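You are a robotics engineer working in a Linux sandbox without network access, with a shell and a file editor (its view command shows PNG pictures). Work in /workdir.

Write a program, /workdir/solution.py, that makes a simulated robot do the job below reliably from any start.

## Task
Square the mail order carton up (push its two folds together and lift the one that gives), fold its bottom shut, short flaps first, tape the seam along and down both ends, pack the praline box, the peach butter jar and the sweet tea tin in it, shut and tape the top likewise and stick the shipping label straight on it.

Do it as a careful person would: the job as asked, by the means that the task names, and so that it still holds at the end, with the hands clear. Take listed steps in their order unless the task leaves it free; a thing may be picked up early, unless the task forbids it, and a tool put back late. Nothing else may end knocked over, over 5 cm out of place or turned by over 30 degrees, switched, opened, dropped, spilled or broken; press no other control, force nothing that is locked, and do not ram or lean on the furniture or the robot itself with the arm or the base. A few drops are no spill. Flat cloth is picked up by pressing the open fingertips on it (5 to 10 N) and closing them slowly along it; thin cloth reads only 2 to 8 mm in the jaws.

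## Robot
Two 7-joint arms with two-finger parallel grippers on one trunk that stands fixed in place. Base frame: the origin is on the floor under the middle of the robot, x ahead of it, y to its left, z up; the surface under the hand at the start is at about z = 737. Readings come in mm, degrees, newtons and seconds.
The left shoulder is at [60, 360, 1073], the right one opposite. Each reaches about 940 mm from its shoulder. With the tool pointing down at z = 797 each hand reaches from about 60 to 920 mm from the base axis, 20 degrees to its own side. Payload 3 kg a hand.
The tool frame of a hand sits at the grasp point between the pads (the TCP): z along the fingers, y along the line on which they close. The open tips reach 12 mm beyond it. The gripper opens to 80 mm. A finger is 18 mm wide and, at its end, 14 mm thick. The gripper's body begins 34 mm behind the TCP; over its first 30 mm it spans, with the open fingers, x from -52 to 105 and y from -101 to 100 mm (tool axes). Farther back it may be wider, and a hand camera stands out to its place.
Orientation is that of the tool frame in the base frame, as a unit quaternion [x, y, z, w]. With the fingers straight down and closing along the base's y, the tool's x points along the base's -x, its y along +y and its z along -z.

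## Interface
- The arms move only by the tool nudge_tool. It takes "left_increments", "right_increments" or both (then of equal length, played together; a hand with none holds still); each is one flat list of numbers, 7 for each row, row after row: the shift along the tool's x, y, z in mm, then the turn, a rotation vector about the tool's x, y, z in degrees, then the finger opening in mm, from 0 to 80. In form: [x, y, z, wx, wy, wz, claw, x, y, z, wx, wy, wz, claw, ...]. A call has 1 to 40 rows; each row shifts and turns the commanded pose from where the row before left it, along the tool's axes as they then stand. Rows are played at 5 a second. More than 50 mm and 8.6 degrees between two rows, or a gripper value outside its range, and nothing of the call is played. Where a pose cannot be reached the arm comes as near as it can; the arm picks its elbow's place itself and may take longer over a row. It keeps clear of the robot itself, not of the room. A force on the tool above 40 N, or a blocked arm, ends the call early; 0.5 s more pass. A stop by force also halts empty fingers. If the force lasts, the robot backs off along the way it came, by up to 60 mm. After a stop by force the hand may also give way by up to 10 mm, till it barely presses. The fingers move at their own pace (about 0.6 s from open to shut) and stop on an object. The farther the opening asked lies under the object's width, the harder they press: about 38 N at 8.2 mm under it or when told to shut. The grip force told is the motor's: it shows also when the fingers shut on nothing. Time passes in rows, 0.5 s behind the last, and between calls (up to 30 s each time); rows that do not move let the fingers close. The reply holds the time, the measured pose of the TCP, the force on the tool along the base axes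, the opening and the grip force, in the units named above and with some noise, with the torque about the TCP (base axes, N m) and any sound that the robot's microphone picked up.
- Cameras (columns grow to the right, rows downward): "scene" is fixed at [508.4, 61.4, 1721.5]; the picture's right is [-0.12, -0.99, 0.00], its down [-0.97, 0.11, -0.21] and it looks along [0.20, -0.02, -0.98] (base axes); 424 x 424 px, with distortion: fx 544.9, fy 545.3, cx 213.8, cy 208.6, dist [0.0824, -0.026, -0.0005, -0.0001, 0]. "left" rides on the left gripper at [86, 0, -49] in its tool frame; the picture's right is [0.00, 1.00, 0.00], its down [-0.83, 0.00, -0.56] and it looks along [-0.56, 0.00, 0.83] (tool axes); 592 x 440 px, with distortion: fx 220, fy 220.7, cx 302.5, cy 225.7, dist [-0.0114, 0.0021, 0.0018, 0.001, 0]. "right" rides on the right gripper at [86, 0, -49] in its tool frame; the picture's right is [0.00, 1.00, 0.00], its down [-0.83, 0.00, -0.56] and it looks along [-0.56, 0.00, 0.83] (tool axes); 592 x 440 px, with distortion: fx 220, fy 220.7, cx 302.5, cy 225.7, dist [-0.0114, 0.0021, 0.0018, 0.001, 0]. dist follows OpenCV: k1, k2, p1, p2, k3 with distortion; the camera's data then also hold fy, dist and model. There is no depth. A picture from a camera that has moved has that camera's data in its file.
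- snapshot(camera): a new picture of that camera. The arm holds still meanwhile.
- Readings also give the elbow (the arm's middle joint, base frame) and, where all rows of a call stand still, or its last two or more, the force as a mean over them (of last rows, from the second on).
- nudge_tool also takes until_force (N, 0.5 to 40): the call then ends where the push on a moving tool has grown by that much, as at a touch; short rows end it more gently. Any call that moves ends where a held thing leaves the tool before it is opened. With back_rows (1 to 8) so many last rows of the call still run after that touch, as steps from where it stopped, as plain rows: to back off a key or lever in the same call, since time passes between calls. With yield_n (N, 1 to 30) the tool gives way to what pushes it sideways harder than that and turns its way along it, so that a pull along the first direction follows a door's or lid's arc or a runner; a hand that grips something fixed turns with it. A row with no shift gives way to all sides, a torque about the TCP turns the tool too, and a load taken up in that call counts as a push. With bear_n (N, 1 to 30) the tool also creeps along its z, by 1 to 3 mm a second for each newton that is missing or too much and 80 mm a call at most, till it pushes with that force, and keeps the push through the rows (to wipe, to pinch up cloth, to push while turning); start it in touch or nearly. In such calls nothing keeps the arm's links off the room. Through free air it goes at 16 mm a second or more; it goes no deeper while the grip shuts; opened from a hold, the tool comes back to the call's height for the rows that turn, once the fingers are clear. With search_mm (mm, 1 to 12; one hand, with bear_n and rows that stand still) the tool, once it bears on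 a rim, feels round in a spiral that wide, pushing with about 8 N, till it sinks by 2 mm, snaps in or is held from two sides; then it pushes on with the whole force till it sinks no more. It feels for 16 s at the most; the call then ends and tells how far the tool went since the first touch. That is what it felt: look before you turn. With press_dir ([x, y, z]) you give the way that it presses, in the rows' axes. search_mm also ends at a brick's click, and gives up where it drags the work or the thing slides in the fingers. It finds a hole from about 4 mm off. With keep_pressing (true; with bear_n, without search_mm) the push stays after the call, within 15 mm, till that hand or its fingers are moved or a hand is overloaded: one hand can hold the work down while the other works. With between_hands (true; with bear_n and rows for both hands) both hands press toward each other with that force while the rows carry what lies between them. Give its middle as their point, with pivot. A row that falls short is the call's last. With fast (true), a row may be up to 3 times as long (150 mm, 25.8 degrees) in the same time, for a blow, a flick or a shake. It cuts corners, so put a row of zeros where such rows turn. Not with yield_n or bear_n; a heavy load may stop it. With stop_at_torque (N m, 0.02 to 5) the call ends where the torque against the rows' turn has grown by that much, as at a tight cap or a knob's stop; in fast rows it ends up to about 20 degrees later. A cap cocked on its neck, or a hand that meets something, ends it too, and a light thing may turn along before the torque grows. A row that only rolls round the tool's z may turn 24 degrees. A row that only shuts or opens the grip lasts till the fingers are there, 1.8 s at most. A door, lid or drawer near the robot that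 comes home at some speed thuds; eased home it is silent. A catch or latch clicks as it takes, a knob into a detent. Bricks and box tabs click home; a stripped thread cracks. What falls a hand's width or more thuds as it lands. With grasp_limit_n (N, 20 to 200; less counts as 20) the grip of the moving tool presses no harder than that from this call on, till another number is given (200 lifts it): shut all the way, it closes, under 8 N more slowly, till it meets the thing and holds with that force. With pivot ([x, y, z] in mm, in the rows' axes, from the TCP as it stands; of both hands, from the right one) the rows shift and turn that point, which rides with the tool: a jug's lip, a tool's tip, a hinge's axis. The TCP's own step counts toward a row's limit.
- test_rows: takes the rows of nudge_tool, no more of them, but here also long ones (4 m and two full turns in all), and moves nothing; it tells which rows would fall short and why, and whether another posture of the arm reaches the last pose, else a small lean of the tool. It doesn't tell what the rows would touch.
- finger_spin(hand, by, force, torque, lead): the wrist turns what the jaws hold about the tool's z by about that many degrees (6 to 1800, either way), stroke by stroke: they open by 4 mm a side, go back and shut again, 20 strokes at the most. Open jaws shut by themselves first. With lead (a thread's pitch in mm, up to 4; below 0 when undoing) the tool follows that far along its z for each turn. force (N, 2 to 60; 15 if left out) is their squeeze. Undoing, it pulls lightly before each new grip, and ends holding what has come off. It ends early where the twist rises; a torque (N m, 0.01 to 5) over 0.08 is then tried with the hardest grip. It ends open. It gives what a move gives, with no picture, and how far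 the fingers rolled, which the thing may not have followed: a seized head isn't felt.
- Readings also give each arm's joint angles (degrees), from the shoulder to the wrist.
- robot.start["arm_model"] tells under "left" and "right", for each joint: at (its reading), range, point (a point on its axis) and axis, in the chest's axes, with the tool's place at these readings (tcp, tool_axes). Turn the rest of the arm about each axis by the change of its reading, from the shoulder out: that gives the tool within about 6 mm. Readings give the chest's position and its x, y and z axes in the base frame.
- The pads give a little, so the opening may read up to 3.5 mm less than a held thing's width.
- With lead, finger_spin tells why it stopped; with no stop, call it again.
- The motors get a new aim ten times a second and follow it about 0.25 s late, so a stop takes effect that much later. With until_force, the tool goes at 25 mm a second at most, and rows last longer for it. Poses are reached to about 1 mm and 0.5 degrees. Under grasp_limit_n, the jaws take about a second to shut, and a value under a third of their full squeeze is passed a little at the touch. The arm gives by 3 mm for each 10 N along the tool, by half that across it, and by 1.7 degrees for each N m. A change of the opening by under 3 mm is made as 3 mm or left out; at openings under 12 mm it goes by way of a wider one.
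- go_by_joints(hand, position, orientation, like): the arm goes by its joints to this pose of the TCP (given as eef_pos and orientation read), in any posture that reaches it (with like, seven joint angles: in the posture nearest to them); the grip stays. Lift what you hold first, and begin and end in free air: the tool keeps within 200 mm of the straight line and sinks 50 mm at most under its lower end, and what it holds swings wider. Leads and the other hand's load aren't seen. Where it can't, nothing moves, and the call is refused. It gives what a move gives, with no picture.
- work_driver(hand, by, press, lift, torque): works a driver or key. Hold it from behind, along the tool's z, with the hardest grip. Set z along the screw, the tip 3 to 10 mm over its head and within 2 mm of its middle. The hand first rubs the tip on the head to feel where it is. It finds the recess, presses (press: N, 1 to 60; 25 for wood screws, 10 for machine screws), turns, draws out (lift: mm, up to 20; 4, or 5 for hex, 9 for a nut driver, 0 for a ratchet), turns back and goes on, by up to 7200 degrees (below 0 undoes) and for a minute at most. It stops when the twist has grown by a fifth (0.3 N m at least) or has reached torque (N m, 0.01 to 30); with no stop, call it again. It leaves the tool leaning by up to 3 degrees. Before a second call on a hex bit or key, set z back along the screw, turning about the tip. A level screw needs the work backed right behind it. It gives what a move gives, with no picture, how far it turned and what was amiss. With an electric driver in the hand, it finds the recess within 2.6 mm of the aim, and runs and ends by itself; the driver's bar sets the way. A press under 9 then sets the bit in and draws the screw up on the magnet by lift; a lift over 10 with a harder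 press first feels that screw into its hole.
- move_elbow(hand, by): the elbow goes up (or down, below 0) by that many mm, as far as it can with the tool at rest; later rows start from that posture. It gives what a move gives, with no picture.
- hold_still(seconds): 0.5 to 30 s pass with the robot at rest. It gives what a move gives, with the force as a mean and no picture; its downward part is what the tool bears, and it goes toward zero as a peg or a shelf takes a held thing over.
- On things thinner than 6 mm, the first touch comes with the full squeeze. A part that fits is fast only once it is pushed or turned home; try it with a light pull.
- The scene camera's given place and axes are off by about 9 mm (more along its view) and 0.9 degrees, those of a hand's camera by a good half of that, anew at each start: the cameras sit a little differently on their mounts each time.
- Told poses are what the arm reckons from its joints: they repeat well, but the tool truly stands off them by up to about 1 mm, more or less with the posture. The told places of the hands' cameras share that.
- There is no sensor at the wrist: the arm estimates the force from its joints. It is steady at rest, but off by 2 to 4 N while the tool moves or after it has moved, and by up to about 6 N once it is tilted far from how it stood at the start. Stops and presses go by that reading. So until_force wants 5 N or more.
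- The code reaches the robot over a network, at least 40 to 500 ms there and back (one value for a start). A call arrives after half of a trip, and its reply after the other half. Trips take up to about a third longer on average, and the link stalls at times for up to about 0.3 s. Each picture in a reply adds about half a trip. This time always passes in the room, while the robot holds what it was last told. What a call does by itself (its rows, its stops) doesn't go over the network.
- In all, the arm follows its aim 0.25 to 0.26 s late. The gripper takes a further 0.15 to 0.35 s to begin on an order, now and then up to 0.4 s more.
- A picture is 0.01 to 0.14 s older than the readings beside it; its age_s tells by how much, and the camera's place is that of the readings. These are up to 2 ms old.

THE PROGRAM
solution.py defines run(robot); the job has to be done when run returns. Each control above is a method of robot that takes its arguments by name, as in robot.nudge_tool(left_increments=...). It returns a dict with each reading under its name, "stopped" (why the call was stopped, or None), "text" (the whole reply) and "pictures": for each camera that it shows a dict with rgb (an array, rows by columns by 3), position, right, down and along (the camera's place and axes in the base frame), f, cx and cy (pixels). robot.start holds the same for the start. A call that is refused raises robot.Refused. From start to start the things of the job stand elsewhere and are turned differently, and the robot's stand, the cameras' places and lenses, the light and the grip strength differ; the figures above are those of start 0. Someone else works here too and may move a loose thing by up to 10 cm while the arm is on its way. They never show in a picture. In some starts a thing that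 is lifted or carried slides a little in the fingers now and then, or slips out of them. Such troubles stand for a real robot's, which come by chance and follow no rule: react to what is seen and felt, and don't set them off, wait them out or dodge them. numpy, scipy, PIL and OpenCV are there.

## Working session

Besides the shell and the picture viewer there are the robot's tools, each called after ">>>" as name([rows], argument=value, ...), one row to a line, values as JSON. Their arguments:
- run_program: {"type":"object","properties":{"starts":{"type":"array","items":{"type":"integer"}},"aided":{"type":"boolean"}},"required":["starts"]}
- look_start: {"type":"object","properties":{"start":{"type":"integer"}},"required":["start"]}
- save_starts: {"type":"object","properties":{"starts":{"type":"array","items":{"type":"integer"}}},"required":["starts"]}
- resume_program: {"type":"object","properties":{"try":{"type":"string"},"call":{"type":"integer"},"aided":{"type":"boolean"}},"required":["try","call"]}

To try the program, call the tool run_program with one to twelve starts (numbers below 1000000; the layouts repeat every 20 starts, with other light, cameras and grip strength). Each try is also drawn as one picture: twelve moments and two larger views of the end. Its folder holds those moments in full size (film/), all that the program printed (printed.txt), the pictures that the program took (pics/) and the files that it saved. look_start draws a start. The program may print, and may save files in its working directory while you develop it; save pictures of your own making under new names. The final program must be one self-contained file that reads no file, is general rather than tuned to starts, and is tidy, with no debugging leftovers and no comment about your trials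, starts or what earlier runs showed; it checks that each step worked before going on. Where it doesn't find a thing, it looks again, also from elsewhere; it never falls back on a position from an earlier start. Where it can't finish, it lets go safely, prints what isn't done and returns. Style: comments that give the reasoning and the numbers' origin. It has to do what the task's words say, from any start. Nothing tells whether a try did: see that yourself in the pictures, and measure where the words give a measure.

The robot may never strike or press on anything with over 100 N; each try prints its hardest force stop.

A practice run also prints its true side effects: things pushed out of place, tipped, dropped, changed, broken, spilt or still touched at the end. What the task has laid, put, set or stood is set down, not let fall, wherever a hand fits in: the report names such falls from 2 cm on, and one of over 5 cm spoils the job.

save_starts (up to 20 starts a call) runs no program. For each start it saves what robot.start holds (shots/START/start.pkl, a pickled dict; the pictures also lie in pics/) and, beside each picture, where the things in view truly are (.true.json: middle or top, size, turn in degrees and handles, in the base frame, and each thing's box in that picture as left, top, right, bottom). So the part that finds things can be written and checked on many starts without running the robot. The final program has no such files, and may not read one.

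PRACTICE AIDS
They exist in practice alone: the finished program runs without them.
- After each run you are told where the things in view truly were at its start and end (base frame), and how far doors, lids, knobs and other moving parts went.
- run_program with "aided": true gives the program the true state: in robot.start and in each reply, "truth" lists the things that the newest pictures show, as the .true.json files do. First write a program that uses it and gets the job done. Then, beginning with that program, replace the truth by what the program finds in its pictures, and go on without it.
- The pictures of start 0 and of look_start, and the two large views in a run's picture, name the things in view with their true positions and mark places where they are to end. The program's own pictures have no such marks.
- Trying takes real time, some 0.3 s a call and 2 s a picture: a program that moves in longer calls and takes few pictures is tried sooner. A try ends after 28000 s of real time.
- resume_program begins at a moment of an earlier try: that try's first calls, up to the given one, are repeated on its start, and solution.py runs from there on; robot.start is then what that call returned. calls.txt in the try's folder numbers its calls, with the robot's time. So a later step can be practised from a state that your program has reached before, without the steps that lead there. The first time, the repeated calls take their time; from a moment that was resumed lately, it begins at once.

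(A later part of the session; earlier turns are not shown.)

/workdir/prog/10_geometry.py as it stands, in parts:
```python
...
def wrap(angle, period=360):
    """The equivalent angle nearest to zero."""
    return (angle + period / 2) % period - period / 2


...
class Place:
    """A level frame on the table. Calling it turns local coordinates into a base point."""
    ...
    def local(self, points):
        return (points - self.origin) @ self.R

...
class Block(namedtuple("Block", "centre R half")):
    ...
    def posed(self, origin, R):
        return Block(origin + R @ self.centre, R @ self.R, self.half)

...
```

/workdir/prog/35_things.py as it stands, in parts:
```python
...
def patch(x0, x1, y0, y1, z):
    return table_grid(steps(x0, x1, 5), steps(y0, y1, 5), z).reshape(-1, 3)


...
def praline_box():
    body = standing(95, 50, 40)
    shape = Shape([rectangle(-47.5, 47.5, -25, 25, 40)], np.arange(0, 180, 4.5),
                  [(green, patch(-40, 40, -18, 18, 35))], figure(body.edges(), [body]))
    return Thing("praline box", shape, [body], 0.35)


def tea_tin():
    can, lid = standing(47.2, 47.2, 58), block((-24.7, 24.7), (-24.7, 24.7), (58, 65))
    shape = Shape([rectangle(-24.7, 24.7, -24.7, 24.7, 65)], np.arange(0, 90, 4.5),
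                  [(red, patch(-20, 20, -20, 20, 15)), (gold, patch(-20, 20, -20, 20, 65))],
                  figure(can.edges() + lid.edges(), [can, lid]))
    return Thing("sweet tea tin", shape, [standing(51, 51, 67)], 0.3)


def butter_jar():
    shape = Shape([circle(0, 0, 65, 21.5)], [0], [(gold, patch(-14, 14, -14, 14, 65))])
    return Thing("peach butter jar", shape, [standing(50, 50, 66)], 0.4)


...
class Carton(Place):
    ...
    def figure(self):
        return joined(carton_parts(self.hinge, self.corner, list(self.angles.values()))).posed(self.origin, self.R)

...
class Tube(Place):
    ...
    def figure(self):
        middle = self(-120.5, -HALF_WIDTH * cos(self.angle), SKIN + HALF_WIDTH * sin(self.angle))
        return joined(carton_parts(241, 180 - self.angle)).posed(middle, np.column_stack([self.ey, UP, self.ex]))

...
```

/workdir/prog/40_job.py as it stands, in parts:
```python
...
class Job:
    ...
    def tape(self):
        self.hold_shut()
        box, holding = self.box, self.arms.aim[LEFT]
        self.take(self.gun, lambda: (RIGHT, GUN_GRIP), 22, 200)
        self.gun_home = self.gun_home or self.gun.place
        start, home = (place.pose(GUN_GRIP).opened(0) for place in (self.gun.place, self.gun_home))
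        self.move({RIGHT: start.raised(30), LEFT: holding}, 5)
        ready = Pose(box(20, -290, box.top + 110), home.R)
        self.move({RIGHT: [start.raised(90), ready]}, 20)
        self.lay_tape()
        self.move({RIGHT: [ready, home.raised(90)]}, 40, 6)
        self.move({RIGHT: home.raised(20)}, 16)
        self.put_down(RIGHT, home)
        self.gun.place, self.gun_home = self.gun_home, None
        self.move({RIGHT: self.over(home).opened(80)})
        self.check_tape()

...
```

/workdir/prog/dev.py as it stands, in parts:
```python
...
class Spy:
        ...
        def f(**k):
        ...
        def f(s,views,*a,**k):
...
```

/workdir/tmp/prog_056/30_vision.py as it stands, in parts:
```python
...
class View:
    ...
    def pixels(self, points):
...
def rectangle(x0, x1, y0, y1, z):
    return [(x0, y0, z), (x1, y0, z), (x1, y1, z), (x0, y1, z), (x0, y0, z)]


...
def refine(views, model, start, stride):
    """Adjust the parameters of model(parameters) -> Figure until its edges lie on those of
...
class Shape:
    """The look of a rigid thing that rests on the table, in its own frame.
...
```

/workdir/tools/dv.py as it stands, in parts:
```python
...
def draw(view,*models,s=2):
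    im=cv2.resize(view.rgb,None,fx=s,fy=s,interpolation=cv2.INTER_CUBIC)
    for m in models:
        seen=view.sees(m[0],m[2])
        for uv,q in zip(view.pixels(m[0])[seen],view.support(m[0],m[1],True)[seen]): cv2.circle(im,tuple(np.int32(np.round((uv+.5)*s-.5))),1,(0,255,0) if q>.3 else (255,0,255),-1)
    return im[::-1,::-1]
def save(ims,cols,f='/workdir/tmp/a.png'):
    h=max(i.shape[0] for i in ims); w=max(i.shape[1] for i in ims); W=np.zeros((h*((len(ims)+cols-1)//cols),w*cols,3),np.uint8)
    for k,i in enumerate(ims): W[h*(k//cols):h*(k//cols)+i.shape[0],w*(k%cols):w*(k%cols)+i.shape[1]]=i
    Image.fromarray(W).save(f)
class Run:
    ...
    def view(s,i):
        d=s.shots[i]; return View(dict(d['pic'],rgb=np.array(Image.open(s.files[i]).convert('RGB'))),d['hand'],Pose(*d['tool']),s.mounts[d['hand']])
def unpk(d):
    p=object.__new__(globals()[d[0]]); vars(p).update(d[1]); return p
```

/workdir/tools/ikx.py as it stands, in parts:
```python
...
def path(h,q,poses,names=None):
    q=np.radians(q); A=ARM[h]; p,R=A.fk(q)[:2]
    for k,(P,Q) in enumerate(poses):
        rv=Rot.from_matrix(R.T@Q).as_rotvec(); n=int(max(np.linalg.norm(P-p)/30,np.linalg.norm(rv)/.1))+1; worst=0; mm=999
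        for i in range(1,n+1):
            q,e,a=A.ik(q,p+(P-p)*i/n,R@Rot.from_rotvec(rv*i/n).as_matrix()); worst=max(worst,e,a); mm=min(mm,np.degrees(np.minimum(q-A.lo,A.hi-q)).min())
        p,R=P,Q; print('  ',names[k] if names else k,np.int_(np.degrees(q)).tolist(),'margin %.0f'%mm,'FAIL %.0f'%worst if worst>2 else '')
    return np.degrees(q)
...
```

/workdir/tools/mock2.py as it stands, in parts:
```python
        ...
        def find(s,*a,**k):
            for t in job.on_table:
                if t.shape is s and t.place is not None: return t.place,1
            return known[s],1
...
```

```bash
cd /workdir && cat tools/ed.py tools/build.py tools/dv.py tools/rep.py tools/lg.sh; cat tmp/t1.py; export OMP_NUM_THREADS=1; python tools/build.py && timeout 550 python tools/mock2.py 2>&1 | tail -60 | cut -c1-220
```

```text
"""tiny edit helper: sub(file, old, new)"""
import glob
def sub(old,new,n=1):
    hit=[f for f in glob.glob('/workdir/prog/*.py') if old in open(f).read()]
    assert len(hit)==1,(hit,old[:60]); s=open(hit[0]).read(); assert n==0 or s.count(old)==n,(s.count(old),old[:60]); open(hit[0],'w').write(s.replace(old,new))
def method(name,new,indent=4):
    """replace a whole def (up to the next line with the same or less indentation)"""
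    import re
    head='\n'+' '*indent+f'def {name}('
    hit=[f for f in glob.glob('/workdir/prog/[0-9]*.py') if head in open(f).read()]; assert len(hit)==1,(name,hit)
    s=open(hit[0]).read(); assert s.count(head)==1,name; a=s.index(head)+1
    m=re.search(r'\n+(?= {0,%d}[^ \n])|\n*\Z'%indent,s[a:]); open(hit[0],'w').write(s[:a]+new.strip('\n')+s[a+m.start():])
"""build.py [final] [last=N] [cheat=1] [resume=RUN:STAGE]"""
import sys,glob,pickle,zlib,base64
A=dict(a.split('=') if '=' in a else (a,1) for a in sys.argv[1:])
src=''.join(open(f).read() for f in sorted(glob.glob('/workdir/prog/[0-9]*.py')))
if 'final' not in A:
    R=None
    if 'resume' in A:
        run,st=A['resume'].split(':'); s=pickle.load(open(f'/workdir/runs/{run}/dev.pkl','rb'))['stages'][int(st)]; print('resume',run,'call',s[1]); R=base64.b64encode(zlib.compress(pickle.dumps(s))).decode()
    src+=open('/workdir/prog/dev.py').read()+f"MOCK=None; LAST={A.get('last',99)}; CHEAT={A.get('cheat',0)}; RESUME={R!r}\n"
    if 'extra' in A: src+=open(A['extra']).read()
open('/workdir/solution.py','w').write(src)
"""offline access to the program's vision"""
import glob,pickle,time,sys,os,json
from PIL import Image
for f in ('10_geometry','20_arms','30_vision','35_things'):
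    exec(compile(open(f'/workdir/prog/{f}.py').read(),f'/workdir/prog/{f}.py','exec'))
np.set_printoptions(precision=1,suppress=True,linewidth=200); cv2.setNumThreads(1)
def load49(run):
    S=pickle.load(open(run+'/shots.pkl','rb')); V=[]; T={}
    Ct=np.array([[0,1,0],[-.8267,0,-.5627],[-.5627,0,.8267]]).T
    for (h,n,r,p),f in zip(S,sorted(glob.glob(run+'/pics/*.png'))[3:]):
        p=dict(p,rgb=np.array(Image.open(f).convert('RGB'))); R=np.column_stack([p[k] for k in('right','down','along')])@Ct.T
        V.append(View(p,1 if h=='left' else -1,Pose(p['position']-R@[86,0,-49],R,80),np.zeros(6))); T.update({t['name']:t for t in r['truth']})
    calibrate(V,738)
    return V,T
def draw(view,*models,s=2):
    im=cv2.resize(view.rgb,None,fx=s,fy=s,interpolation=cv2.INTER_CUBIC)
    for m in models:
        seen=view.sees(m[0],m[2])
        for uv,q in zip(view.pixels(m[0])[seen],view.support(m[0],m[1],True)[seen]): cv2.circle(im,tuple(np.int32(np.round((uv+.5)*s-.5))),1,(0,255,0) if q>.3 else (255,0,255),-1)
    return im[::-1,::-1]
def save(ims,cols,f='/workdir/tmp/a.png'):
    h=max(i.shape[0] for i in ims); w=max(i.shape[1] for i in ims); W=np.zeros((h*((len(ims)+cols-1)//cols),w*cols,3),np.uint8)
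    for k,i in enumerate(ims): W[h*(k//cols):h*(k//cols)+i.shape[0],w*(k%cols):w*(k%cols)+i.shape[1]]=i
    Image.fromarray(W).save(f)
class Run:
    def __init__(s,name):
        s.dir=f'/workdir/runs/{name}'; D=pickle.load(open(s.dir+'/dev.pkl','rb')); vars(s).update(D); s.files=sorted(glob.glob(s.dir+'/pics/*.png'))[-len(s.shots):]
    def view(s,i):
        d=s.shots[i]; return View(dict(d['pic'],rgb=np.array(Image.open(s.files[i]).convert('RGB'))),d['hand'],Pose(*d['tool']),s.mounts[d['hand']])
def unpk(d):
    p=object.__new__(globals()[d[0]]); vars(p).update(d[1]); return p
"""rep.py RUN: short report of each start"""
import sys,glob,re,pickle,numpy as np
for d in sorted(glob.glob(f'/workdir/runs/{sys.argv[1]}_*'),key=lambda d:int(d.split('start')[1])):
    L=open(d+'/log.txt').read().splitlines(); print('---',d.split('/')[-1],[l for l in L if l.startswith('== STAGE')][-1][3:])
    for l in L:
        if "'stopped'" in l or 'out of reach' in l or 'CHEAT' in l or (l.startswith('!!') and not re.search('shipping label|fold_top|crease|hold_shut|stick_label|put_down',l)) or 'SLIP' in l: print('  ',re.sub(r' w\d+ b\[.*y-?\d+ ',' ',l).replace('stopped in row','row').replace("'stopped': ",'')[:200])
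    e=[l for l in L if l.startswith('==')][-1]; print('  ',e if len(e)<200 else e[:90]+' ... '+e[e.rindex('['):])
#!/bin/bash
# lg.sh RUN_startS from to : log lines
awk -v a=$2 -v b=$3 '/^#/{n=substr($1,2)+0} n>=a&&n<=b' /workdir/runs/$1/log.txt | grep -v " ho t" | sed -E 's/ w(90|\?) b\[(90|\?) (90|\?) (90|\?) (90|\?)\]//; s/ nu / /; s/, /,/g' | cut -c1-${4:-150}
import sys; sys.path.insert(0,'/workdir/tools')
from dv import *
ims=[]
for s in (60,61,62,66,70,71,73,78,79):
    R=Run(f'057_start{s}'); W={n:w for n,w,*_ in R.hist}
    idx=[i for i,d in enumerate(R.shots) if W.get(d['call'],'').startswith('check_tape')]
    for i in idx[::2]:
        box=unpk([f for f in R.fits if f['kind']=='Carton' and f['views'][-1]<i][-1]['got']); V=[R.view(i),R.view(i+1)]; e=HALF_LENGTH+SKIN
        body=block((-e+2,e-2),(-73,73),(0,box.top-2)); o=[]; F=[]
        for name,line in (('far',[(e,-6),(e,-36)]),('top+',[(95,0),(0,0)]),('top-',[(0,0),(-95,0)]),('near',[(-e,-6),(-e,-36)])):
            def fig(dx,dy): return figure([[(x+dx,y+dy,box.top+z) for x,z in line] for y in(-24,24)],[body.posed([dx,0,0],np.eye(3))],3).posed(box.origin,box.R)
            def sup(f): 
                return max((v.support(f[0],f[1])[m].sum()/(m.sum()+2)) for v in V for m in [v.sees(f[0],f[2])])
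            b=max((sup(fig(0,dy)),dy) for dy in np.arange(-14,14.1,1)); null=max(sup(fig(0,dy)) for dy in list(range(-36,-20))+list(range(20,36)))
            o.append(f'{name} {b[0]:.2f}@{b[1]:+.0f} ({null:.2f})'); F.append(fig(0,b[1]))
        print(s,i,' '.join(o))
        if s==61: ims+=[draw(v,*F,s=1) for v in V]
save(ims,2)
L0 spot [662, -24] t758 == DONE | HIT turn_over:1501 left shipping label -1; SHORT stick_label:1550 left 17mm 4d q[-19,35,27,131,0,-33,-109]; SHORT see_box:930 left 127mm 60d q[20,74,49,27,143,-33,-209]
L1 spot [655, -51] t760 == DONE | SHORT see_box:930 right 77mm 20d q[27,29,-8,84,-164,-33,109]; SHORT crease_short_flap:1243 right 185mm 49d q[19,40,-10,53,-164,-33,113]; SHORT fold_top:1358 right 4mm 1d q[28,31,-4,95,-1
L2 spot [666, -5] t765 == DONE | 
L3 spot [679, -4] t745 == DONE | SHORT stick_label:1550 left 5mm 1d q[41,50,-35,119,0,-33,-57]
L4 spot [627, -23] t766 == DONE | 
L5 spot [632, 9] t760 == DONE | SHORT see_box:930 right 84mm 22d q[33,31,-9,81,-164,-33,112]; SHORT fold_top:1358 right 5mm 1d q[34,34,-4,92,-164,-33,106]; SHORT take:1012 right 163mm 43d q[27,33,-13,67,-164,-33,119]; SH
L6 spot [624, -63] t768 == DONE | SHORT fold_top:1358 right 12mm 1d q[-137,-10,164,150,-36,-7,-21]
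L7 spot [635, 35] t726 == DONE | SHORT square_carton:1189 left 14mm 4d q[-72,-19,108,169,0,-33,-130]; SHORT stand_carton_up:1211 left 51mm 43d q[-76,-91,142,108,82,-33,-209]; SHORT pack_good:1525 left 21mm 11d q[60,61,-8
L8 spot [632, -35] t742 == DONE | 
L9 spot [613, -46] t747 == DONE | HIT turn_over:1501 left shipping label -0
L10 spot [624, -62] t764 == DONE | SHORT stick_label:1550 left 8mm 2d q[21,52,-7,108,0,-33,-82]
L11 spot [631, -18] t748 == DONE | SHORT see_box:930 right 80mm 21d q[31,28,-9,85,-164,-33,110]; SHORT crease_short_flap:1243 right 171mm 45d q[24,37,-11,59,-164,-33,115]; SHORT fold_top:1358 right 8mm 2d q[30,33,-2,94,-
L12 spot [666, -65] t761 == DONE | 
L13 spot [676, 28] t743 == DONE | SHORT stick_label:1550 left 4mm 1d q[20,44,-14,115,0,-33,-77]
L14 spot [653, -52] t763 == DONE | 
L15 spot [691, -16] t749 == DONE | 
L16 spot [653, -76] t750 == DONE | 
L17 spot [648, -63] t742 == DONE | HIT turn_over:1500 left shipping label -0; SHORT see_box:930 right 78mm 20d q[25,27,-7,87,-164,-33,107]; SHORT crease_short_flap:1243 right 173mm 46d q[19,38,-10,58,-164,-33,111]; SHORT
L18 spot [674, -36] t769 == DONE | SHORT stick_label:1550 left 10mm 3d q[6,44,6,116,0,-33,-95]
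L19 spot [644, -29] t735 == DONE | SHORT stick_label:1554 left 2mm 1d q[54,47,-40,124,0,-33,-54]
```

```bash
cd /workdir && export OMP_NUM_THREADS=1 && cat > tmp/t2.py <<'E'
import sys; sys.path.insert(0,'/workdir/tools')
from dv import *
ims=[]
for s in (60,61,62,66,70,71,73,78,79):
    R=Run(f'057_start{s}'); W={n:w for n,w,*_ in R.hist}
    idx=[i for i,d in enumerate(R.shots) if W.get(d['call'],'').startswith('pack_good')]
    o=[]
    for i,good,xy in zip(idx,(praline_box(),butter_jar(),tea_tin()),((50,0),(-43,-33),(-43,33))):
        box=unpk([f for f in R.fits if f['kind']=='Carton' and f['views'][-1]<i][-1]['got']); v=R.view(i)
        p,sup=good.shape.find([v],box.origin[2]+7,Place(box(*xy,7),box.yaw))
        T=[t for k,t in R.shots[i]['truth'].items() if good.name in k]
        o.append(f"{good.name[:5]} s{sup:.2f} {box.local(p.origin)[:2]} true {box.local(np.array(T[0]['centre'])) if T else None}")
        if s in(61,70): ims.append(draw(v,good.shape.whole.posed(p.origin,p.R),s=1))
    print(s,' | '.join(o))
for s in (60,61):
    R=Run(f'057_start{s}'); W={n:w for n,w,*_ in R.hist}
    idx=[i for i,d in enumerate(R.shots) if W.get(d['call'],'').startswith('stick_label')]
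    if s==60: ims+=[draw(R.view(i),s=1) for i in idx[-2:]+[len(R.shots)-1]]
save(ims,3)
E
python tmp/t2.py; grep -h -B1 -A0 "FIT Carton \[[0-9]*\] " runs/057_*/log.txt | grep FIT | cut -c1-170
```

```text
60 prali s0.64 [35.4 -1.8] true [35.3 -2.5 26.8] | peach s0.72 [-58.6 -33. ] true [-59.  -33.8  39.8] | sweet s0.37 [-52.7  32.1] true [-52.4  31.9  40.8]
61 prali s0.57 [38.3  0.2] true [36.1 -1.8 26.7] | peach s0.72 [-60.3 -30. ] true [-59.9 -31.1  40.7] | sweet s0.40 [-53.1  32.2] true [-54.2  32.5  40.7]
62 prali s0.58 [35.6 -0.8] true [34.  -0.4 26.3] | peach s0.70 [-59.8 -35.3] true [-59.1 -36.   39.3] | sweet s0.42 [-50.2  32.4] true [-50.6  34.1  40.3]
66 prali s0.66 [37.4 -0.1] true [37.2 -0.4 27.2] | peach s0.73 [-57.1 -32.5] true [-56.4 -33.8  40.2] | sweet s0.33 [-52.2  35.3] true [-52.8  35.1  40.2]
70 prali s0.62 [35.7  1. ] true [35.1  0.5 27.3] | peach s0.69 [-61.  -34.8] true [-61.1 -34.9  40.3] | sweet s0.41 [-52.7  32.2] true [-51.9  34.4  40.3]
71 prali s0.62 [32.2  1.2] true [31.9  1.2 25.6] | peach s0.68 [-57.2 -32.6] true [-57.7 -32.5  38.6] | sweet s0.39 [-57.1  33.5] true [-56.   33.8  39.6]
73 prali s0.61 [37.  -0.5] true [36.6 -0.9 26.8] | peach s0.69 [-60.3 -35.2] true [-60.2 -35.1  39.8] | sweet s0.40 [-53.5  32.4] true [-53.3  32.6  39.8]
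78 prali s0.64 [36.5 -0.1] true [35.4 -1.5 25.3] | peach s0.70 [-55.9 -33.4] true [-56.4 -32.4  38.3] | sweet s0.36 [-51.   33.6] true [-52.4  33.5  39.3]
79 prali s0.62 [36.   0.8] true [35.7  0.4 28. ] | peach s0.72 [-55.9 -32.1] true [-55.4 -32.7  41. ] | sweet s0.36 [-55.5  32.8] true [-54.4  33.7  42. ]
  FIT Carton [36] [656.1, -10.5, 732.2] -5.8 s0.43 c91 [88, 87, 91, 92] err[0.1, -1.5] -0.2 w90 b[90 90 90 90] t[0 ? 1 1] in[656, -12, 898] y-6 0.6s
  FIT Carton [74] [653.6, -11.2, 732.2] -4.3 s0.47 c92 [93, 88, 91, 92] err[0.3, -0.8] 0.3 w90 b[90 ? 90 90] t[90 90 90 90] in[654, -12, 740] y176 0.2s
  FIT Carton [36] [652.1, -45.3, 742.3] -6.8 s0.40 c92 [88, 90, 91, 92] err[1.2, -1.6] -0.2 w90 b[90 90 90 90] t[0 ? 2 1] in[653, -47, 908] y-7 0.2s
  FIT Carton [77] [647.7, -46.4, 742.3] -6.2 s0.45 c91 [87, 85, 91, 88] err[0.3, -1.6] 0.2 w90 b[90 ? 90 90] t[90 90 90 90] in[648, -48, 750] y174 0.2s
  FIT Carton [36] [661.3, -3.2, 733.7] -5.9 s0.43 c93 [88, 89, 90, 92] err[5.2, -2.3] -0.1 w90 b[90 90 90 90] t[0 ? 2 1] in[666, -6, 899] y-6 0.3s
  FIT Carton [80] [648.6, -17.6, 733.7] 2.5 s0.50 c90 [89, 92, 74, 85] err[0.9, -1.5] -0.5 w90 b[90 ? 90 90] t[89 89 86 72] in[650, -19, 741] y-178 0.2s
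  FIT Carton [36] [621.6, -57.8, 737.8] -6.5 s0.37 c93 [93, 97, 77, 92] err[3.0, -2.9] -0.5 w90 b[90 90 90 90] t[0 ? 1 1] in[624, -61, 904] y-7 0.3s
  FIT Carton [77] [615.4, -71.9, 737.8] 1.6 s0.49 c91 [100, 91, 75, 86] err[0.3, -2.1] -0.6 w90 b[90 ? 90 90] t[89 89 86 73] in[616, -74, 745] y-179 0.2s
  FIT Carton [39] [635.4, 100.5, 739.1] 8.7 s0.35 c90 [87, 88, 95, 93] err[-1.9, -4.2] -0.7 w90 b[90 90 90 90] t[0 ? 1 1] in[634, 96, 905] y8 0.3s
  FIT Carton [36] [628.8, -63.0, 747.7] -8.7 s0.47 c89 [90, 93, 95, 93] err[-0.1, -2.1] -1.3 w90 b[90 90 90 90] t[0 ? 1 1] in[628, -65, 914] y-10 0.2s
  FIT Carton [36] [678.7, -2.7, 737.4] -4.5 s0.43 c88 [93, 90, 91, 92] err[-0.5, -1.4] -0.5 w90 b[90 90 90 90] t[0 ? 1 1] in[678, -4, 902] y-5 0.3s
  FIT Carton [77] [679.6, -2.2, 737.4] -4.0 s0.45 c91 [90, 89, 91, 92] err[0.4, -0.8] 0.0 w90 b[90 ? 90 90] t[90 90 90 90] in[680, -3, 744] y176 0.2s
  FIT Carton [33] [671.3, 29.2, 741.2] -5.5 s0.45 c91 [93, 93, 95, 92] err[1.1, -2.1] -0.5 w90 b[90 90 90 90] t[0 ? 1 1] in[672, 27, 907] y-6 0.3s
  FIT Carton [36] [626.8, -30.2, 750.7] -6.9 s0.43 c90 [90, 91, 94, 92] err[-1.6, 0.0] -0.1 w90 b[90 90 90 90] t[0 ? 1 1] in[625, -30, 915] y-7 0.3s
  FIT Carton [44] [625.4, -30.1, 750.7] -6.5 s0.43 c90 [91, 92, 95, 92] err[-1.2, -0.1] -0.5 w90 b[90 90 90 90] t[0 ? 1 1] in[624, -30, 915] y-7 0.2s
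  FIT Carton [36] [658.8, -25.0, 743.0] 2.7 s0.39 c89 [90, 89, 92, 92] err[0.3, -3.0] -0.7 w90 b[90 90 90 90] t[0 ? 2 1] in[659, -28, 910] y2 0.2s
```

View /workdir/tmp/a.png

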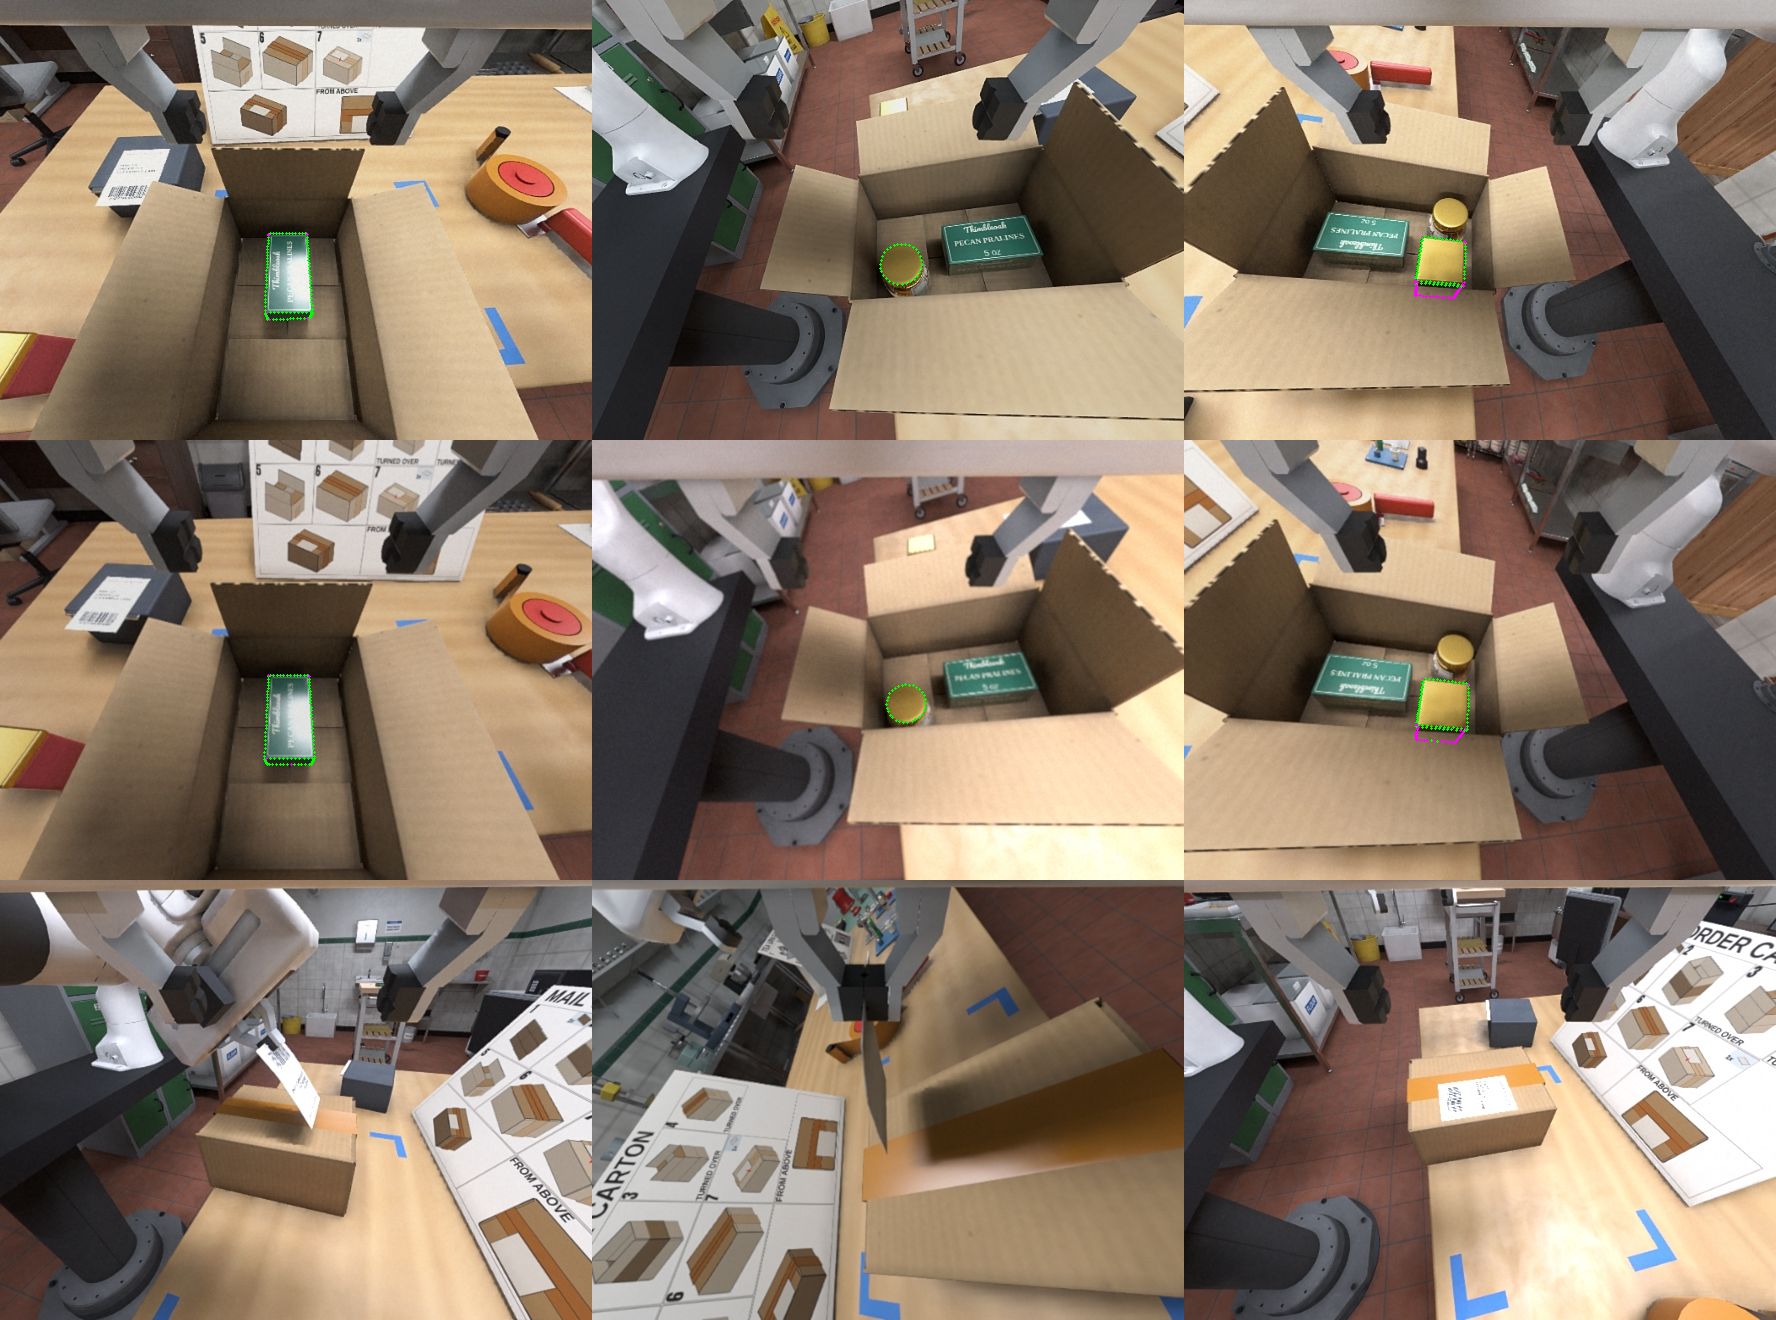

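```bash
cd /workdir && export OMP_NUM_THREADS=1 && cat > tmp/t3.py <<'E'
import sys; sys.path.insert(0,'/workdir/tools')
from dv import *
HELD=figure([[(-34,0,15),(-34,0,104),(34,0,104),(34,0,15)]])
STUCK=Shape([rectangle(-52,52,-34,34,0)],np.arange(-90,90,3),[(grey,patch(-45,45,-28,28,0))])
for name in ('057_start60','057_start61','057_start71','056_start5'):
    R=Run(name); W={n:w for n,w,*_ in R.hist}
    idx=[i for i,d in enumerate(R.shots) if W.get(d['call'],'').startswith('stick_label')]
    V=[R.view(i) for i in idx[-2:]]; tool=V[1].tool
    def m(x): return HELD.posed(tool.p+tool.R@[x[0],0,x[1]],tool.R@Rotation.from_euler('YX',x[2:],degrees=True).as_matrix())
    for vs in (V,V[:1]):
        print(name,[(x,round(s,2)) for x,s in sorted((refine(vs,m,[0,2,a,d],[2,2,2,3]) for a in(-12,0,12) for d in (-8,8)),key=lambda f:-f[1])[:3]])
    f=[f for f in R.fits if f['kind']=='Carton'][-1]; box=unpk(f['got']); V=[R.view(i) for i in f['views']]
    p,s=STUCK.find(V,box(0,0,box.top)[2],Place(box(0,-33,box.top),box.yaw)); print('   stuck',box.local(p.origin),round(wrap(p.yaw-box.yaw,180),1),round(s,2))
    T=R.shots[-1]['truth']; print('   ',[(k,box.local(np.array(t['centre'])),round(wrap(t['yaw']-T['inside']['yaw'],90),1)) for k,t in T.items() if 'shipping' in k])
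    f=[f for f in R.fits if f['kind']=='Carton'][-2]; box=unpk(f['got']); V=[R.view(i) for i,d in enumerate(R.shots) if W.get(d['call'],'').startswith('check_tape')][-2:]
    if V: print('   null',STUCK.find(V,box(0,0,box.top)[2],Place(box(0,-33,box.top),box.yaw))[1])
E
python tmp/t3.py; grep -n "lay_tape" runs/057_start60/log.txt | head -32 | sed -E 's/ w(90|\?) b\[.*in/ in/; s/^[0-9]+://; s/lay_tape//' | cut -c1-170
```

```text
057_start60 [(array([11.9,  0.3, -4.8,  5.7]), np.float64(0.61)), (array([12. ,  0.3, -4.8,  5.7]), np.float64(0.61)), (array([11.9,  0.1, -4.7,  5.7]), np.float64(0.61))]
057_start60 [(array([ 7.5, -0. , -2. ,  5.4]), np.float64(0.64)), (array([ 8.2,  0.3, -1.8,  5.8]), np.float64(0.64)), (array([ 8.5,  0.4, -1.9,  5.9]), np.float64(0.64))]
   stuck [ -4.3 -32.1 104.8] 0.2 0.73
    [('shipping label', array([ -4.6, -32.1, 104.8]), 0.0)]
   null 0.4352678411942319
057_start61 [(array([ 2.8, -5. , -0.8,  5.2]), np.float64(0.52)), (array([ 2.8, -5.2, -0.8,  5.1]), np.float64(0.52)), (array([ 2.9, -5.2, -1.1,  5.2]), np.float64(0.52))]
057_start61 [(array([ 5.2, -3.5, -1.6,  6.2]), np.float64(0.67)), (array([ 5.3, -3.4, -1.6,  6.3]), np.float64(0.67)), (array([ 5. , -3.6, -1.5,  6.2]), np.float64(0.67))]
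   stuck [ -8.7 -32.1 104.8] 0.7 0.77
    [('shipping label', array([-10.2, -32.2, 104.7]), 1.0)]
   null 0.4146791773411544
057_start71 [(array([11.9,  2.6, -6. ,  5.7]), np.float64(0.56)), (array([11.8,  2.6, -5.9,  5.7]), np.float64(0.56)), (array([ 3.5, -7.1, -9.7, -1.8]), np.float64(0.52))]
057_start71 [(array([ 6.9,  0.7, -2.5,  5.1]), np.float64(0.58)), (array([ 6.6,  0.5, -2.4,  5. ]), np.float64(0.58)), (array([ 6.4,  0.5, -2.4,  5. ]), np.float64(0.58))]
   stuck [ -2.1 -32.2 104.8] -0.4 0.69
    [('shipping label', array([ -1.2, -31.6, 103.6]), -1.0)]
   null 0.4110750670389609
056_start5 [(array([15.3, -2. , -9.5,  5.3]), np.float64(0.53)), (array([13.8, -2.8, -9.2,  4.9]), np.float64(0.52)), (array([  1.2, -13.9,  -7.2,   0.4]), np.float64(0.48))]
056_start5 [(array([ 9.5, -2.2, -2.4,  6.7]), np.float64(0.67)), (array([ 9.3, -2.3, -2.1,  6.7]), np.float64(0.67)), (array([ 9.1, -2.4, -2. ,  6.7]), np.float64(0.67))]
   stuck [ -5.7 -32.  104.8] 0.2 0.78
    [('shipping label', array([ -5.4, -31.7, 105. ]), 0.0)]
   null 0.4702576605383398
#193 :1403 nu t393 l[-1,-1,7]F[0,-1,12]w52 r[0,3,-2]F[-5,2,-6]w22 in[656,-12,898] y-6 
#194 :1404 ho t394 l[-1,-1,7]F[0,-1,11]w52 r[-1,2,-2]F[-3,3,-5]w22 in[656,-12,898] y-6 
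#197 :1406 nu t398 l[-1,-1,7]F[0,-1,12]w52 r[0,1,-2]F[-5,3,-6]w22 in[656,-12,898] y-6 
#198 :1408 nu t399 l[-1,-1,7]F[0,-1,12]w52 r[-1,1,-2]F[-3,2,-7]w22 in[656,-12,898] y-6 
#199 :1408 nu t400 l[-1,-1,7]F[0,-1,12]w52 r[-1,2,-2]F[-4,0,-7]w22 in[656,-12,898] y-6 
#200 :1408 nu t401 l[-1,-1,7]F[0,-1,12]w52 r[0,2,-2]F[-3,3,-6]w22 in[656,-12,898] y-6 
#201 :1408 nu t401 l[0,-1,7]F[0,-1,12]w52 r[1,1,-2]F[0,2,-5]w22 in[656,-12,898] y-6 
#202 :1408 nu t402 l[-1,-1,7]F[0,-1,12]w52 r[1,1,-1]F[0,2,-6]w22 in[656,-12,898] y-6 
#203 :1408 nu t403 l[0,-1,7]F[0,-1,12]w52 r[0,1,-2]F[0,1,-7]w22 in[656,-12,898] y-6 {'heard': 'rip'}
#204 :1412 nu t408 l[-1,-1,8]F[-1,-1,14]w52 r[1,0,-2]F[-1,1,-7]w22 in[649,-11,902] y-6 
#205 :1413 nu t413 l[-1,-1,7]F[0,-1,12]w52 r[-1,2,2]F[-2,1,2]w22 in[656,-12,898] y-6 {'heard': 'snap, rip'}
#206 :1414 nu t417 l[-1,-1,7]F[-1,-1,11]w52 r[0,0,3]F[0,0,6]w22 in[656,-12,898] y-6 {'heard': 'rip, rip'}
#207 :1417 nu t423 l[-1,0,0]F[2,2,-2]w80 r[0,1,3]F[-1,1,4]w22 in[656,-12,898] y-6 {'heard': 'rip'}
#208 :1420 nu t424 l[-1,0,4]F[-1,0,8]w80 r[0,1,3]F[-1,2,3]w22 in[656,-12,898] y-6 
#209 :1420 nu t425 l[-1,0,9]F[-4,1,17]w80 r[0,1,3]F[0,2,3]w22 in[656,-12,898] y-6 
#210 :1421 nu t431 l[-1,0,9]F[-4,1,17]w80 r[-2,2,-2]F[-4,4,-3]w22 in[656,-12,898] y-6 {'heard': 'rip, rip, rip'}
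#211 :1422 nu t438 l[-1,0,9]F[-3,0,17]w80 r[-1,0,-3]F[-4,0,-5]w22 in[656,-12,898] y-6 
#212 :1424 nu t439 l[-1,0,9]F[-4,1,18]w80 r[0,0,-2]F[-2,1,-6]w22 in[656,-12,898] y-6 
#213 :1424 nu t440 l[-1,0,9]F[-4,1,18]w80 r[-1,0,-2]F[-3,1,-7]w22 in[656,-12,898] y-6 
#214 :1424 nu t441 l[-1,0,9]F[-4,1,18]w80 r[0,0,-3]F[-3,1,-8]w22 in[656,-12,898] y-6 
#215 :1424 nu t441 l[-1,0,9]F[-3,0,17]w80 r[-2,0,-3]F[-6,2,-6]w22 in[656,-12,898] y-6 
#216 :1424 nu t442 l[0,0,9]F[-2,0,15]w80 r[-2,0,-3]F[-8,2,-6]w22 in[657,-12,898] y-6 {'heard': 'rip'}
#217 :1428 nu t444 l[1,0,9]F[0,0,14]w80 r[-2,0,-3]F[-5,2,-6]w22 in[658,-12,898] y-6 {'heard': 'rip'}
#218 :1429 nu t446 l[1,0,9]F[-1,0,15]w80 r[-1,0,-3]F[-2,2,-7]w22 in[658,-12,898] y-6 
#219 :1431 nu t448 l[1,0,9]F[-2,0,15]w80 r[0,0,-3]F[-4,1,-7]w22 in[658,-12,898] y-6 
#220 :1431 nu t450 l[1,0,9]F[-2,0,15]w80 r[0,0,-2]F[-3,2,-5]w22 in[658,-12,898] y-6 
#221 :1431 nu t452 l[1,0,9]F[-2,0,15]w80 r[0,0,-3]F[-4,0,-6]w22 in[658,-12,898] y-6 
#222 :1431 nu t453 l[1,0,9]F[-1,0,15]w80 r[0,1,-3]F[-2,2,-4]w22 in[658,-12,898] y-6 
#223 :1431 nu t454 l[1,0,9]F[-2,0,15]w80 r[0,0,-3]F[-4,3,-6]w22 in[658,-12,898] y-6 {'heard': 'snap'}
#224 :1434 nu t457 l[1,0,9]F[-1,0,15]w80 r[0,-1,-3]F[-2,1,-6]w22 in[658,-12,898] y-6 
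#225 :1435 nu t460 l[0,0,1]F[1,0,-1]w80 r[0,1,-1]F[-1,1,-7]w22 in[657,-12,898] y-6 
#404 :1403 nu t798 l[1,-1,7]F[0,1,14]w52 r[1,0,-1]F[-1,1,-6]w22 in[654,-12,740] y176 
```

```bash
cd /workdir && for d in runs/057_*; do echo -n "${d#runs/057_start}: "; grep "lay_tape" $d/log.txt | grep heard | sed -E "s/^#[0-9]+ lay_tape:14([0-9]+).*'heard': '([^']*)'.*/\1=\2/; s/rip/r/g; s/snap/S/g; s/, //g" | tr '\n' ' '; echo; done; for d in runs/057_start{60,61,71}; do grep -E "lay_tape:14(12|14|21)" $d/log.txt | sed -E 's/ w(90|\?) b\[.*in/ in/; s/lay_tape//' | cut -c1-120; done; python - <<'E'
import sys; sys.path.insert(0,'/workdir/tools')
from dv import *
R=Run('057_start60'); T=R.shots[-1]['truth']; print(list(T)); print([ (k,v) for k,v in T.items() if 'tape' in k and 'gun' not in k][:3])
print([h[3]['text'][-420:] for h in R.hist if h[0]==205])
E
```

```text
60: 08=r 13=Sr 14=rr 17=r 21=rrr 24=r 28=r 31=S 08=r 12=rr 13=r 14=rr 17=r 21=rrr 24=r 28=r 31=S 
61: 12=rr 13=r 14=rrr 21=rrr 24=r 28=r 35=S 08=r 12=Srrr 13=r 14=rr 17=r 21=rrr 24=r 28=r 31=S 
62: 08=r 12=rr 14=rrr 21=rrr 24=r 28=r 31=S 17=thudthud 
66: 08=r 12=r 13=r 14=rrr 21=rrr 24=r 28=r 31=S 08=r 12=rr 17=Sthudthudthud 
67: 
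70: 08=r 12=rr 13=r 14=rrr 21=rrr 24=r 28=rr 31=S 
71: 08=r 12=rr 13=r 14=rr 20=r 21=rrr 24=r 28=rr 31=S 08=r 12=rr 13=r 14=rr 17=r 21=rrr 24=r 28=r 31=S 
73: 08=r 13=r 14=rr 21=rrrr 24=r 28=r 31=S 
78: 08=r 12=rr 14=rrr 21=rrrr 24=r 28=rr 31=S 
79: 08=r 12=rr 13=r 14=rr 21=rrrr 24=r 28=r 31=S 
#204 :1412 nu t408 l[-1,-1,8]F[-1,-1,14]w52 r[1,0,-2]F[-1,1,-7]w22 in[649,-11,902] y-6 
#206 :1414 nu t417 l[-1,-1,7]F[-1,-1,11]w52 r[0,0,3]F[0,0,6]w22 in[656,-12,898] y-6 {'heard': 'rip, rip'}
#210 :1421 nu t431 l[-1,0,9]F[-4,1,17]w80 r[-2,2,-2]F[-4,4,-3]w22 in[656,-12,898] y-6 {'heard': 'rip, rip, rip'}
#415 :1412 nu t813 l[1,-1,7]F[-1,1,15]w52 r[3,-1,1]F[3,2,-6]w23 in[654,-12,740] y176 {'heard': 'rip, rip'}
#417 :1414 nu t822 l[1,-1,7]F[-1,0,14]w52 r[1,-1,3]F[-1,3,1]w22 in[654,-12,740] y176 {'heard': 'rip, rip'}
#421 :1421 nu t835 l[-1,-1,9]F[-4,2,20]w80 r[-1,0,0]F[-5,3,-2]w22 in[654,-12,740] y176 {'heard': 'rip, rip, rip'}
#207 :1412 nu t439 l[0,-2,9]F[1,2,14]w52 r[-2,-1,-1]F[4,0,-7]w23 in[640,-46,915] y-7 {'heard': 'rip, rip'}
#209 :1414 nu t449 l[0,-1,6]F[2,1,9]w52 r[-2,0,9]F[5,-1,15]w22 in[652,-47,908] y-7 {'heard': 'rip, rip, rip'}
#213 :1421 nu t463 l[0,-2,9]F[-5,1,17]w80 r[-4,1,1]F[-1,0,-1]w22 in[652,-48,908] y-7 {'heard': 'rip, rip, rip'}
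#428 :1412 nu t891 l[-1,-2,8]F[1,0,16]w52 r[3,0,-1]F[6,0,-7]w23 in[648,-48,750] y174 {'heard': 'snap, rip, rip, rip'}
#430 :1414 nu t900 l[-2,-2,8]F[1,0,15]w52 r[1,1,7]F[3,0,13]w22 in[648,-48,750] y174 {'heard': 'rip, rip'}
#434 :1421 nu t914 l[-2,-1,9]F[-3,2,20]w80 r[-1,1,-1]F[-4,2,-1]w22 in[648,-48,750] y174 {'heard': 'rip, rip, rip'}
#209 :1412 nu t396 l[0,0,8]F[2,-1,18]w52 r[1,1,1]F[6,0,-4]w22 in[671,-3,906] y-5 {'heard': 'rip, rip'}
#211 :1414 nu t405 l[0,0,7]F[1,-3,14]w52 r[0,0,2]F[4,1,6]w22 in[678,-4,902] y-5 {'heard': 'rip, rip'}
#215 :1421 nu t418 l[-1,0,9]F[-4,1,18]w80 r[-1,1,1]F[0,0,2]w22 in[678,-4,902] y-5 {'heard': 'rip, rip, rip'}
#430 :1412 nu t802 l[-1,1,6]F[3,-3,13]w52 r[0,0,-2]F[8,1,-5]w23 in[680,-3,744] y176 {'heard': 'rip, rip'}
#432 :1414 nu t811 l[-1,1,6]F[2,-3,12]w52 r[-1,1,4]F[3,1,10]w22 in[680,-3,744] y176 {'heard': 'rip, rip'}
#436 :1421 nu t824 l[-2,2,9]F[-1,1,17]w80 r[-2,1,-1]F[0,2,0]w22 in[680,-3,744] y176 {'heard': 'rip, rip, rip'}
['carton', 'praline box', 'inside', 'peach butter jar', 'sweet tea tin', 'shipping label', 'front top flap', 'back top flap', 'right top flap', 'back wall', 'left top flap', 'right wall', 'left wall', 'front bottom flap', 'back bottom flap', 'left bottom flap']
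[]
["2, -0.43]\nright_contact_force: [-1.9, 1.0, 1.5]\nright_ft_torque: [0.04, -0.09, -0.31]\nright_grip_width: 22.0\nright_grip_force: 22.5\nright_joint angles: [18.5, 43.2, -7.5, 70.7, 87.3, 70.5, 74.0]\nright_elbow: [325.1, -283.1, 1247.1]\nright joints allow a turn about the tool's z of: [40.0, -280.0]\nchest position: [-0.3, -0.0, 1073.0]\nchest axes: [[1.0, 0.0, 0.0004], [0.0, 1.0, 0.0], [-0.0004, 0.0, 1.0]]\nheard: snap, rip"]
```

```bash
cd /workdir && export OMP_NUM_THREADS=1 && cat > tmp/t4.py <<'E'
import sys; sys.path.insert(0,'/workdir/tools')
from dv import *
ims=[]
for s in (60,61):
    R=Run(f'057_start{s}'); W={n:w for n,w,*_ in R.hist}
    idx=[i for i,d in enumerate(R.shots) if W.get(d['call'],'').startswith('check_tape')]
    for i in idx[::2]:
        box=unpk([f for f in R.fits if f['kind']=='Carton' and f['views'][-1]<i][-1]['got'])
        v=R.view(i); u,w=np.int32(v.pixels(box(100,0,box.top-10)))
        ims.append(cv2.resize(cv2.getRectSubPix(v.rgb,(130,100),(int(u),int(w))),None,fx=4,fy=4,interpolation=cv2.INTER_CUBIC)[::-1,::-1])
save(ims,2)
E
python tmp/t4.py; bash tools/lg.sh 057_start61 199 209 130;  bash tools/lg.sh 057_start61 220 231 130
```

```text
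#199 lay_tape:1408 t428 l[1,-1,7]F[3,1,8]w52 r[-2,1,0]F[4,0,-5]w22 t[0 ? 2 1] in[653,-47,908] y-7 
#200 lay_tape:1408 t429 l[1,-1,7]F[3,1,9]w52 r[-2,0,-1]F[4,1,-5]w22 t[0 ? 2 1] in[653,-47,908] y-7 
#201 lay_tape:1408 t430 l[1,-1,7]F[3,1,9]w52 r[-1,0,0]F[4,0,-4]w22 t[0 ? 2 1] in[652,-47,909] y-7 
#202 lay_tape:1408 t431 l[1,-1,7]F[3,1,10]w52 r[-1,0,0]F[6,0,-5]w22 t[0 ? 2 1] in[650,-47,910] y-7 
#203 lay_tape:1408 t432 l[0,-2,8]F[3,1,10]w52 r[-1,-1,-1]F[5,-2,-4]w22 t[0 ? 2 1] in[649,-47,911] y-7 
#204 lay_tape:1408 t432 l[0,-2,8]F[3,1,11]w52 r[-1,0,0]F[5,0,-4]w22 t[0 ? 2 1] in[648,-47,911] y-7 
#205 lay_tape:1408 t434 l[0,-2,8]F[3,1,11]w52 r[0,0,0]F[8,-2,-5]w22 t[0 ? 2 1] in[647,-47,911] y-7 
#206 lay_tape:1408 t434 l[0,-2,8]F[3,1,10]w52 r[-1,0,0]F[7,-2,-4]w23 t[0 ? 2 1] in[647,-47,911] y-7 
#207 lay_tape:1412 t439 l[0,-2,9]F[1,2,14]w52 r[-2,-1,-1]F[4,0,-7]w23 t[0 ? 2 1] in[640,-46,915] y-7 {'heard': 'rip,rip'}
#208 lay_tape:1413 t444 l[0,-1,6]F[2,1,10]w52 r[-3,1,8]F[1,1,10]w22 t[0 ? 1 1] in[652,-47,908] y-7 {'heard': 'rip'}
#209 lay_tape:1414 t449 l[0,-1,6]F[2,1,9]w52 r[-2,0,9]F[5,-1,15]w22 t[0 ? 1 1] in[652,-47,908] y-7 {'heard': 'rip,rip,rip'}
#220 lay_tape:1429 t478 l[1,-1,9]F[-1,0,15]w80 r[-2,-2,-2]F[1,0,-6]w22 t[0 ? 1 1] in[654,-48,908] y-7 
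#221 lay_tape:1431 t482 l[1,-1,9]F[-1,0,15]w80 r[-2,-2,-2]F[-1,0,-6]w22 t[0 ? 1 1] in[654,-48,908] y-7 
#222 lay_tape:1431 t483 l[1,-1,9]F[-1,0,15]w80 r[-2,-2,-2]F[-1,0,-7]w22 t[0 ? 1 1] in[654,-48,908] y-7 
#223 lay_tape:1431 t485 l[1,-1,9]F[-2,0,16]w80 r[-3,-2,-2]F[-1,0,-5]w22 t[0 ? 1 1] in[654,-48,908] y-7 
#224 lay_tape:1431 t486 l[1,-1,9]F[-2,0,16]w80 r[-3,-2,-1]F[-1,1,-8]w22 t[0 ? 1 1] in[654,-48,908] y-7 
#225 lay_tape:1431 t487 l[1,-1,9]F[-1,0,15]w80 r[-2,-1,-1]F[-1,-1,-5]w22 t[0 ? 1 1] in[654,-48,908] y-7 
#226 lay_tape:1431 t489 l[1,-1,9]F[-1,0,15]w80 r[-2,-1,-2]F[1,0,-6]w22 t[0 ? 1 1] in[654,-48,908] y-7 
#227 lay_tape:1431 t490 l[1,-1,9]F[-1,0,16]w80 r[-3,-1,-1]F[-2,0,-6]w22 t[0 ? 1 1] in[654,-48,908] y-7 
#228 lay_tape:1434 t493 l[1,-1,9]F[-1,0,15]w80 r[-2,-2,-1]F[1,0,-6]w22 t[0 ? 1 1] in[654,-48,908] y-7 
#229 lay_tape:1435 t496 l[0,0,0]F[0,0,-2]w80 r[-2,-2,-1]F[2,1,-4]w22 t[0 -0 ? 1] in[654,-47,908] y-7 {'heard': 'snap'}
#230 tape:1381 t502 l[-1,0,1]F[2,1,-1]w80 r[1,0,0]F[3,1,-4]w22 t[0 -0 ? 1] in[654,-47,908] y-7 
#231 tape:1382 t504 l[0,0,1]F[2,1,-1]w80 r[1,-1,0]F[-1,0,-4]w22 t[0 -0 ? 1] in[654,-47,908] y-7 
```

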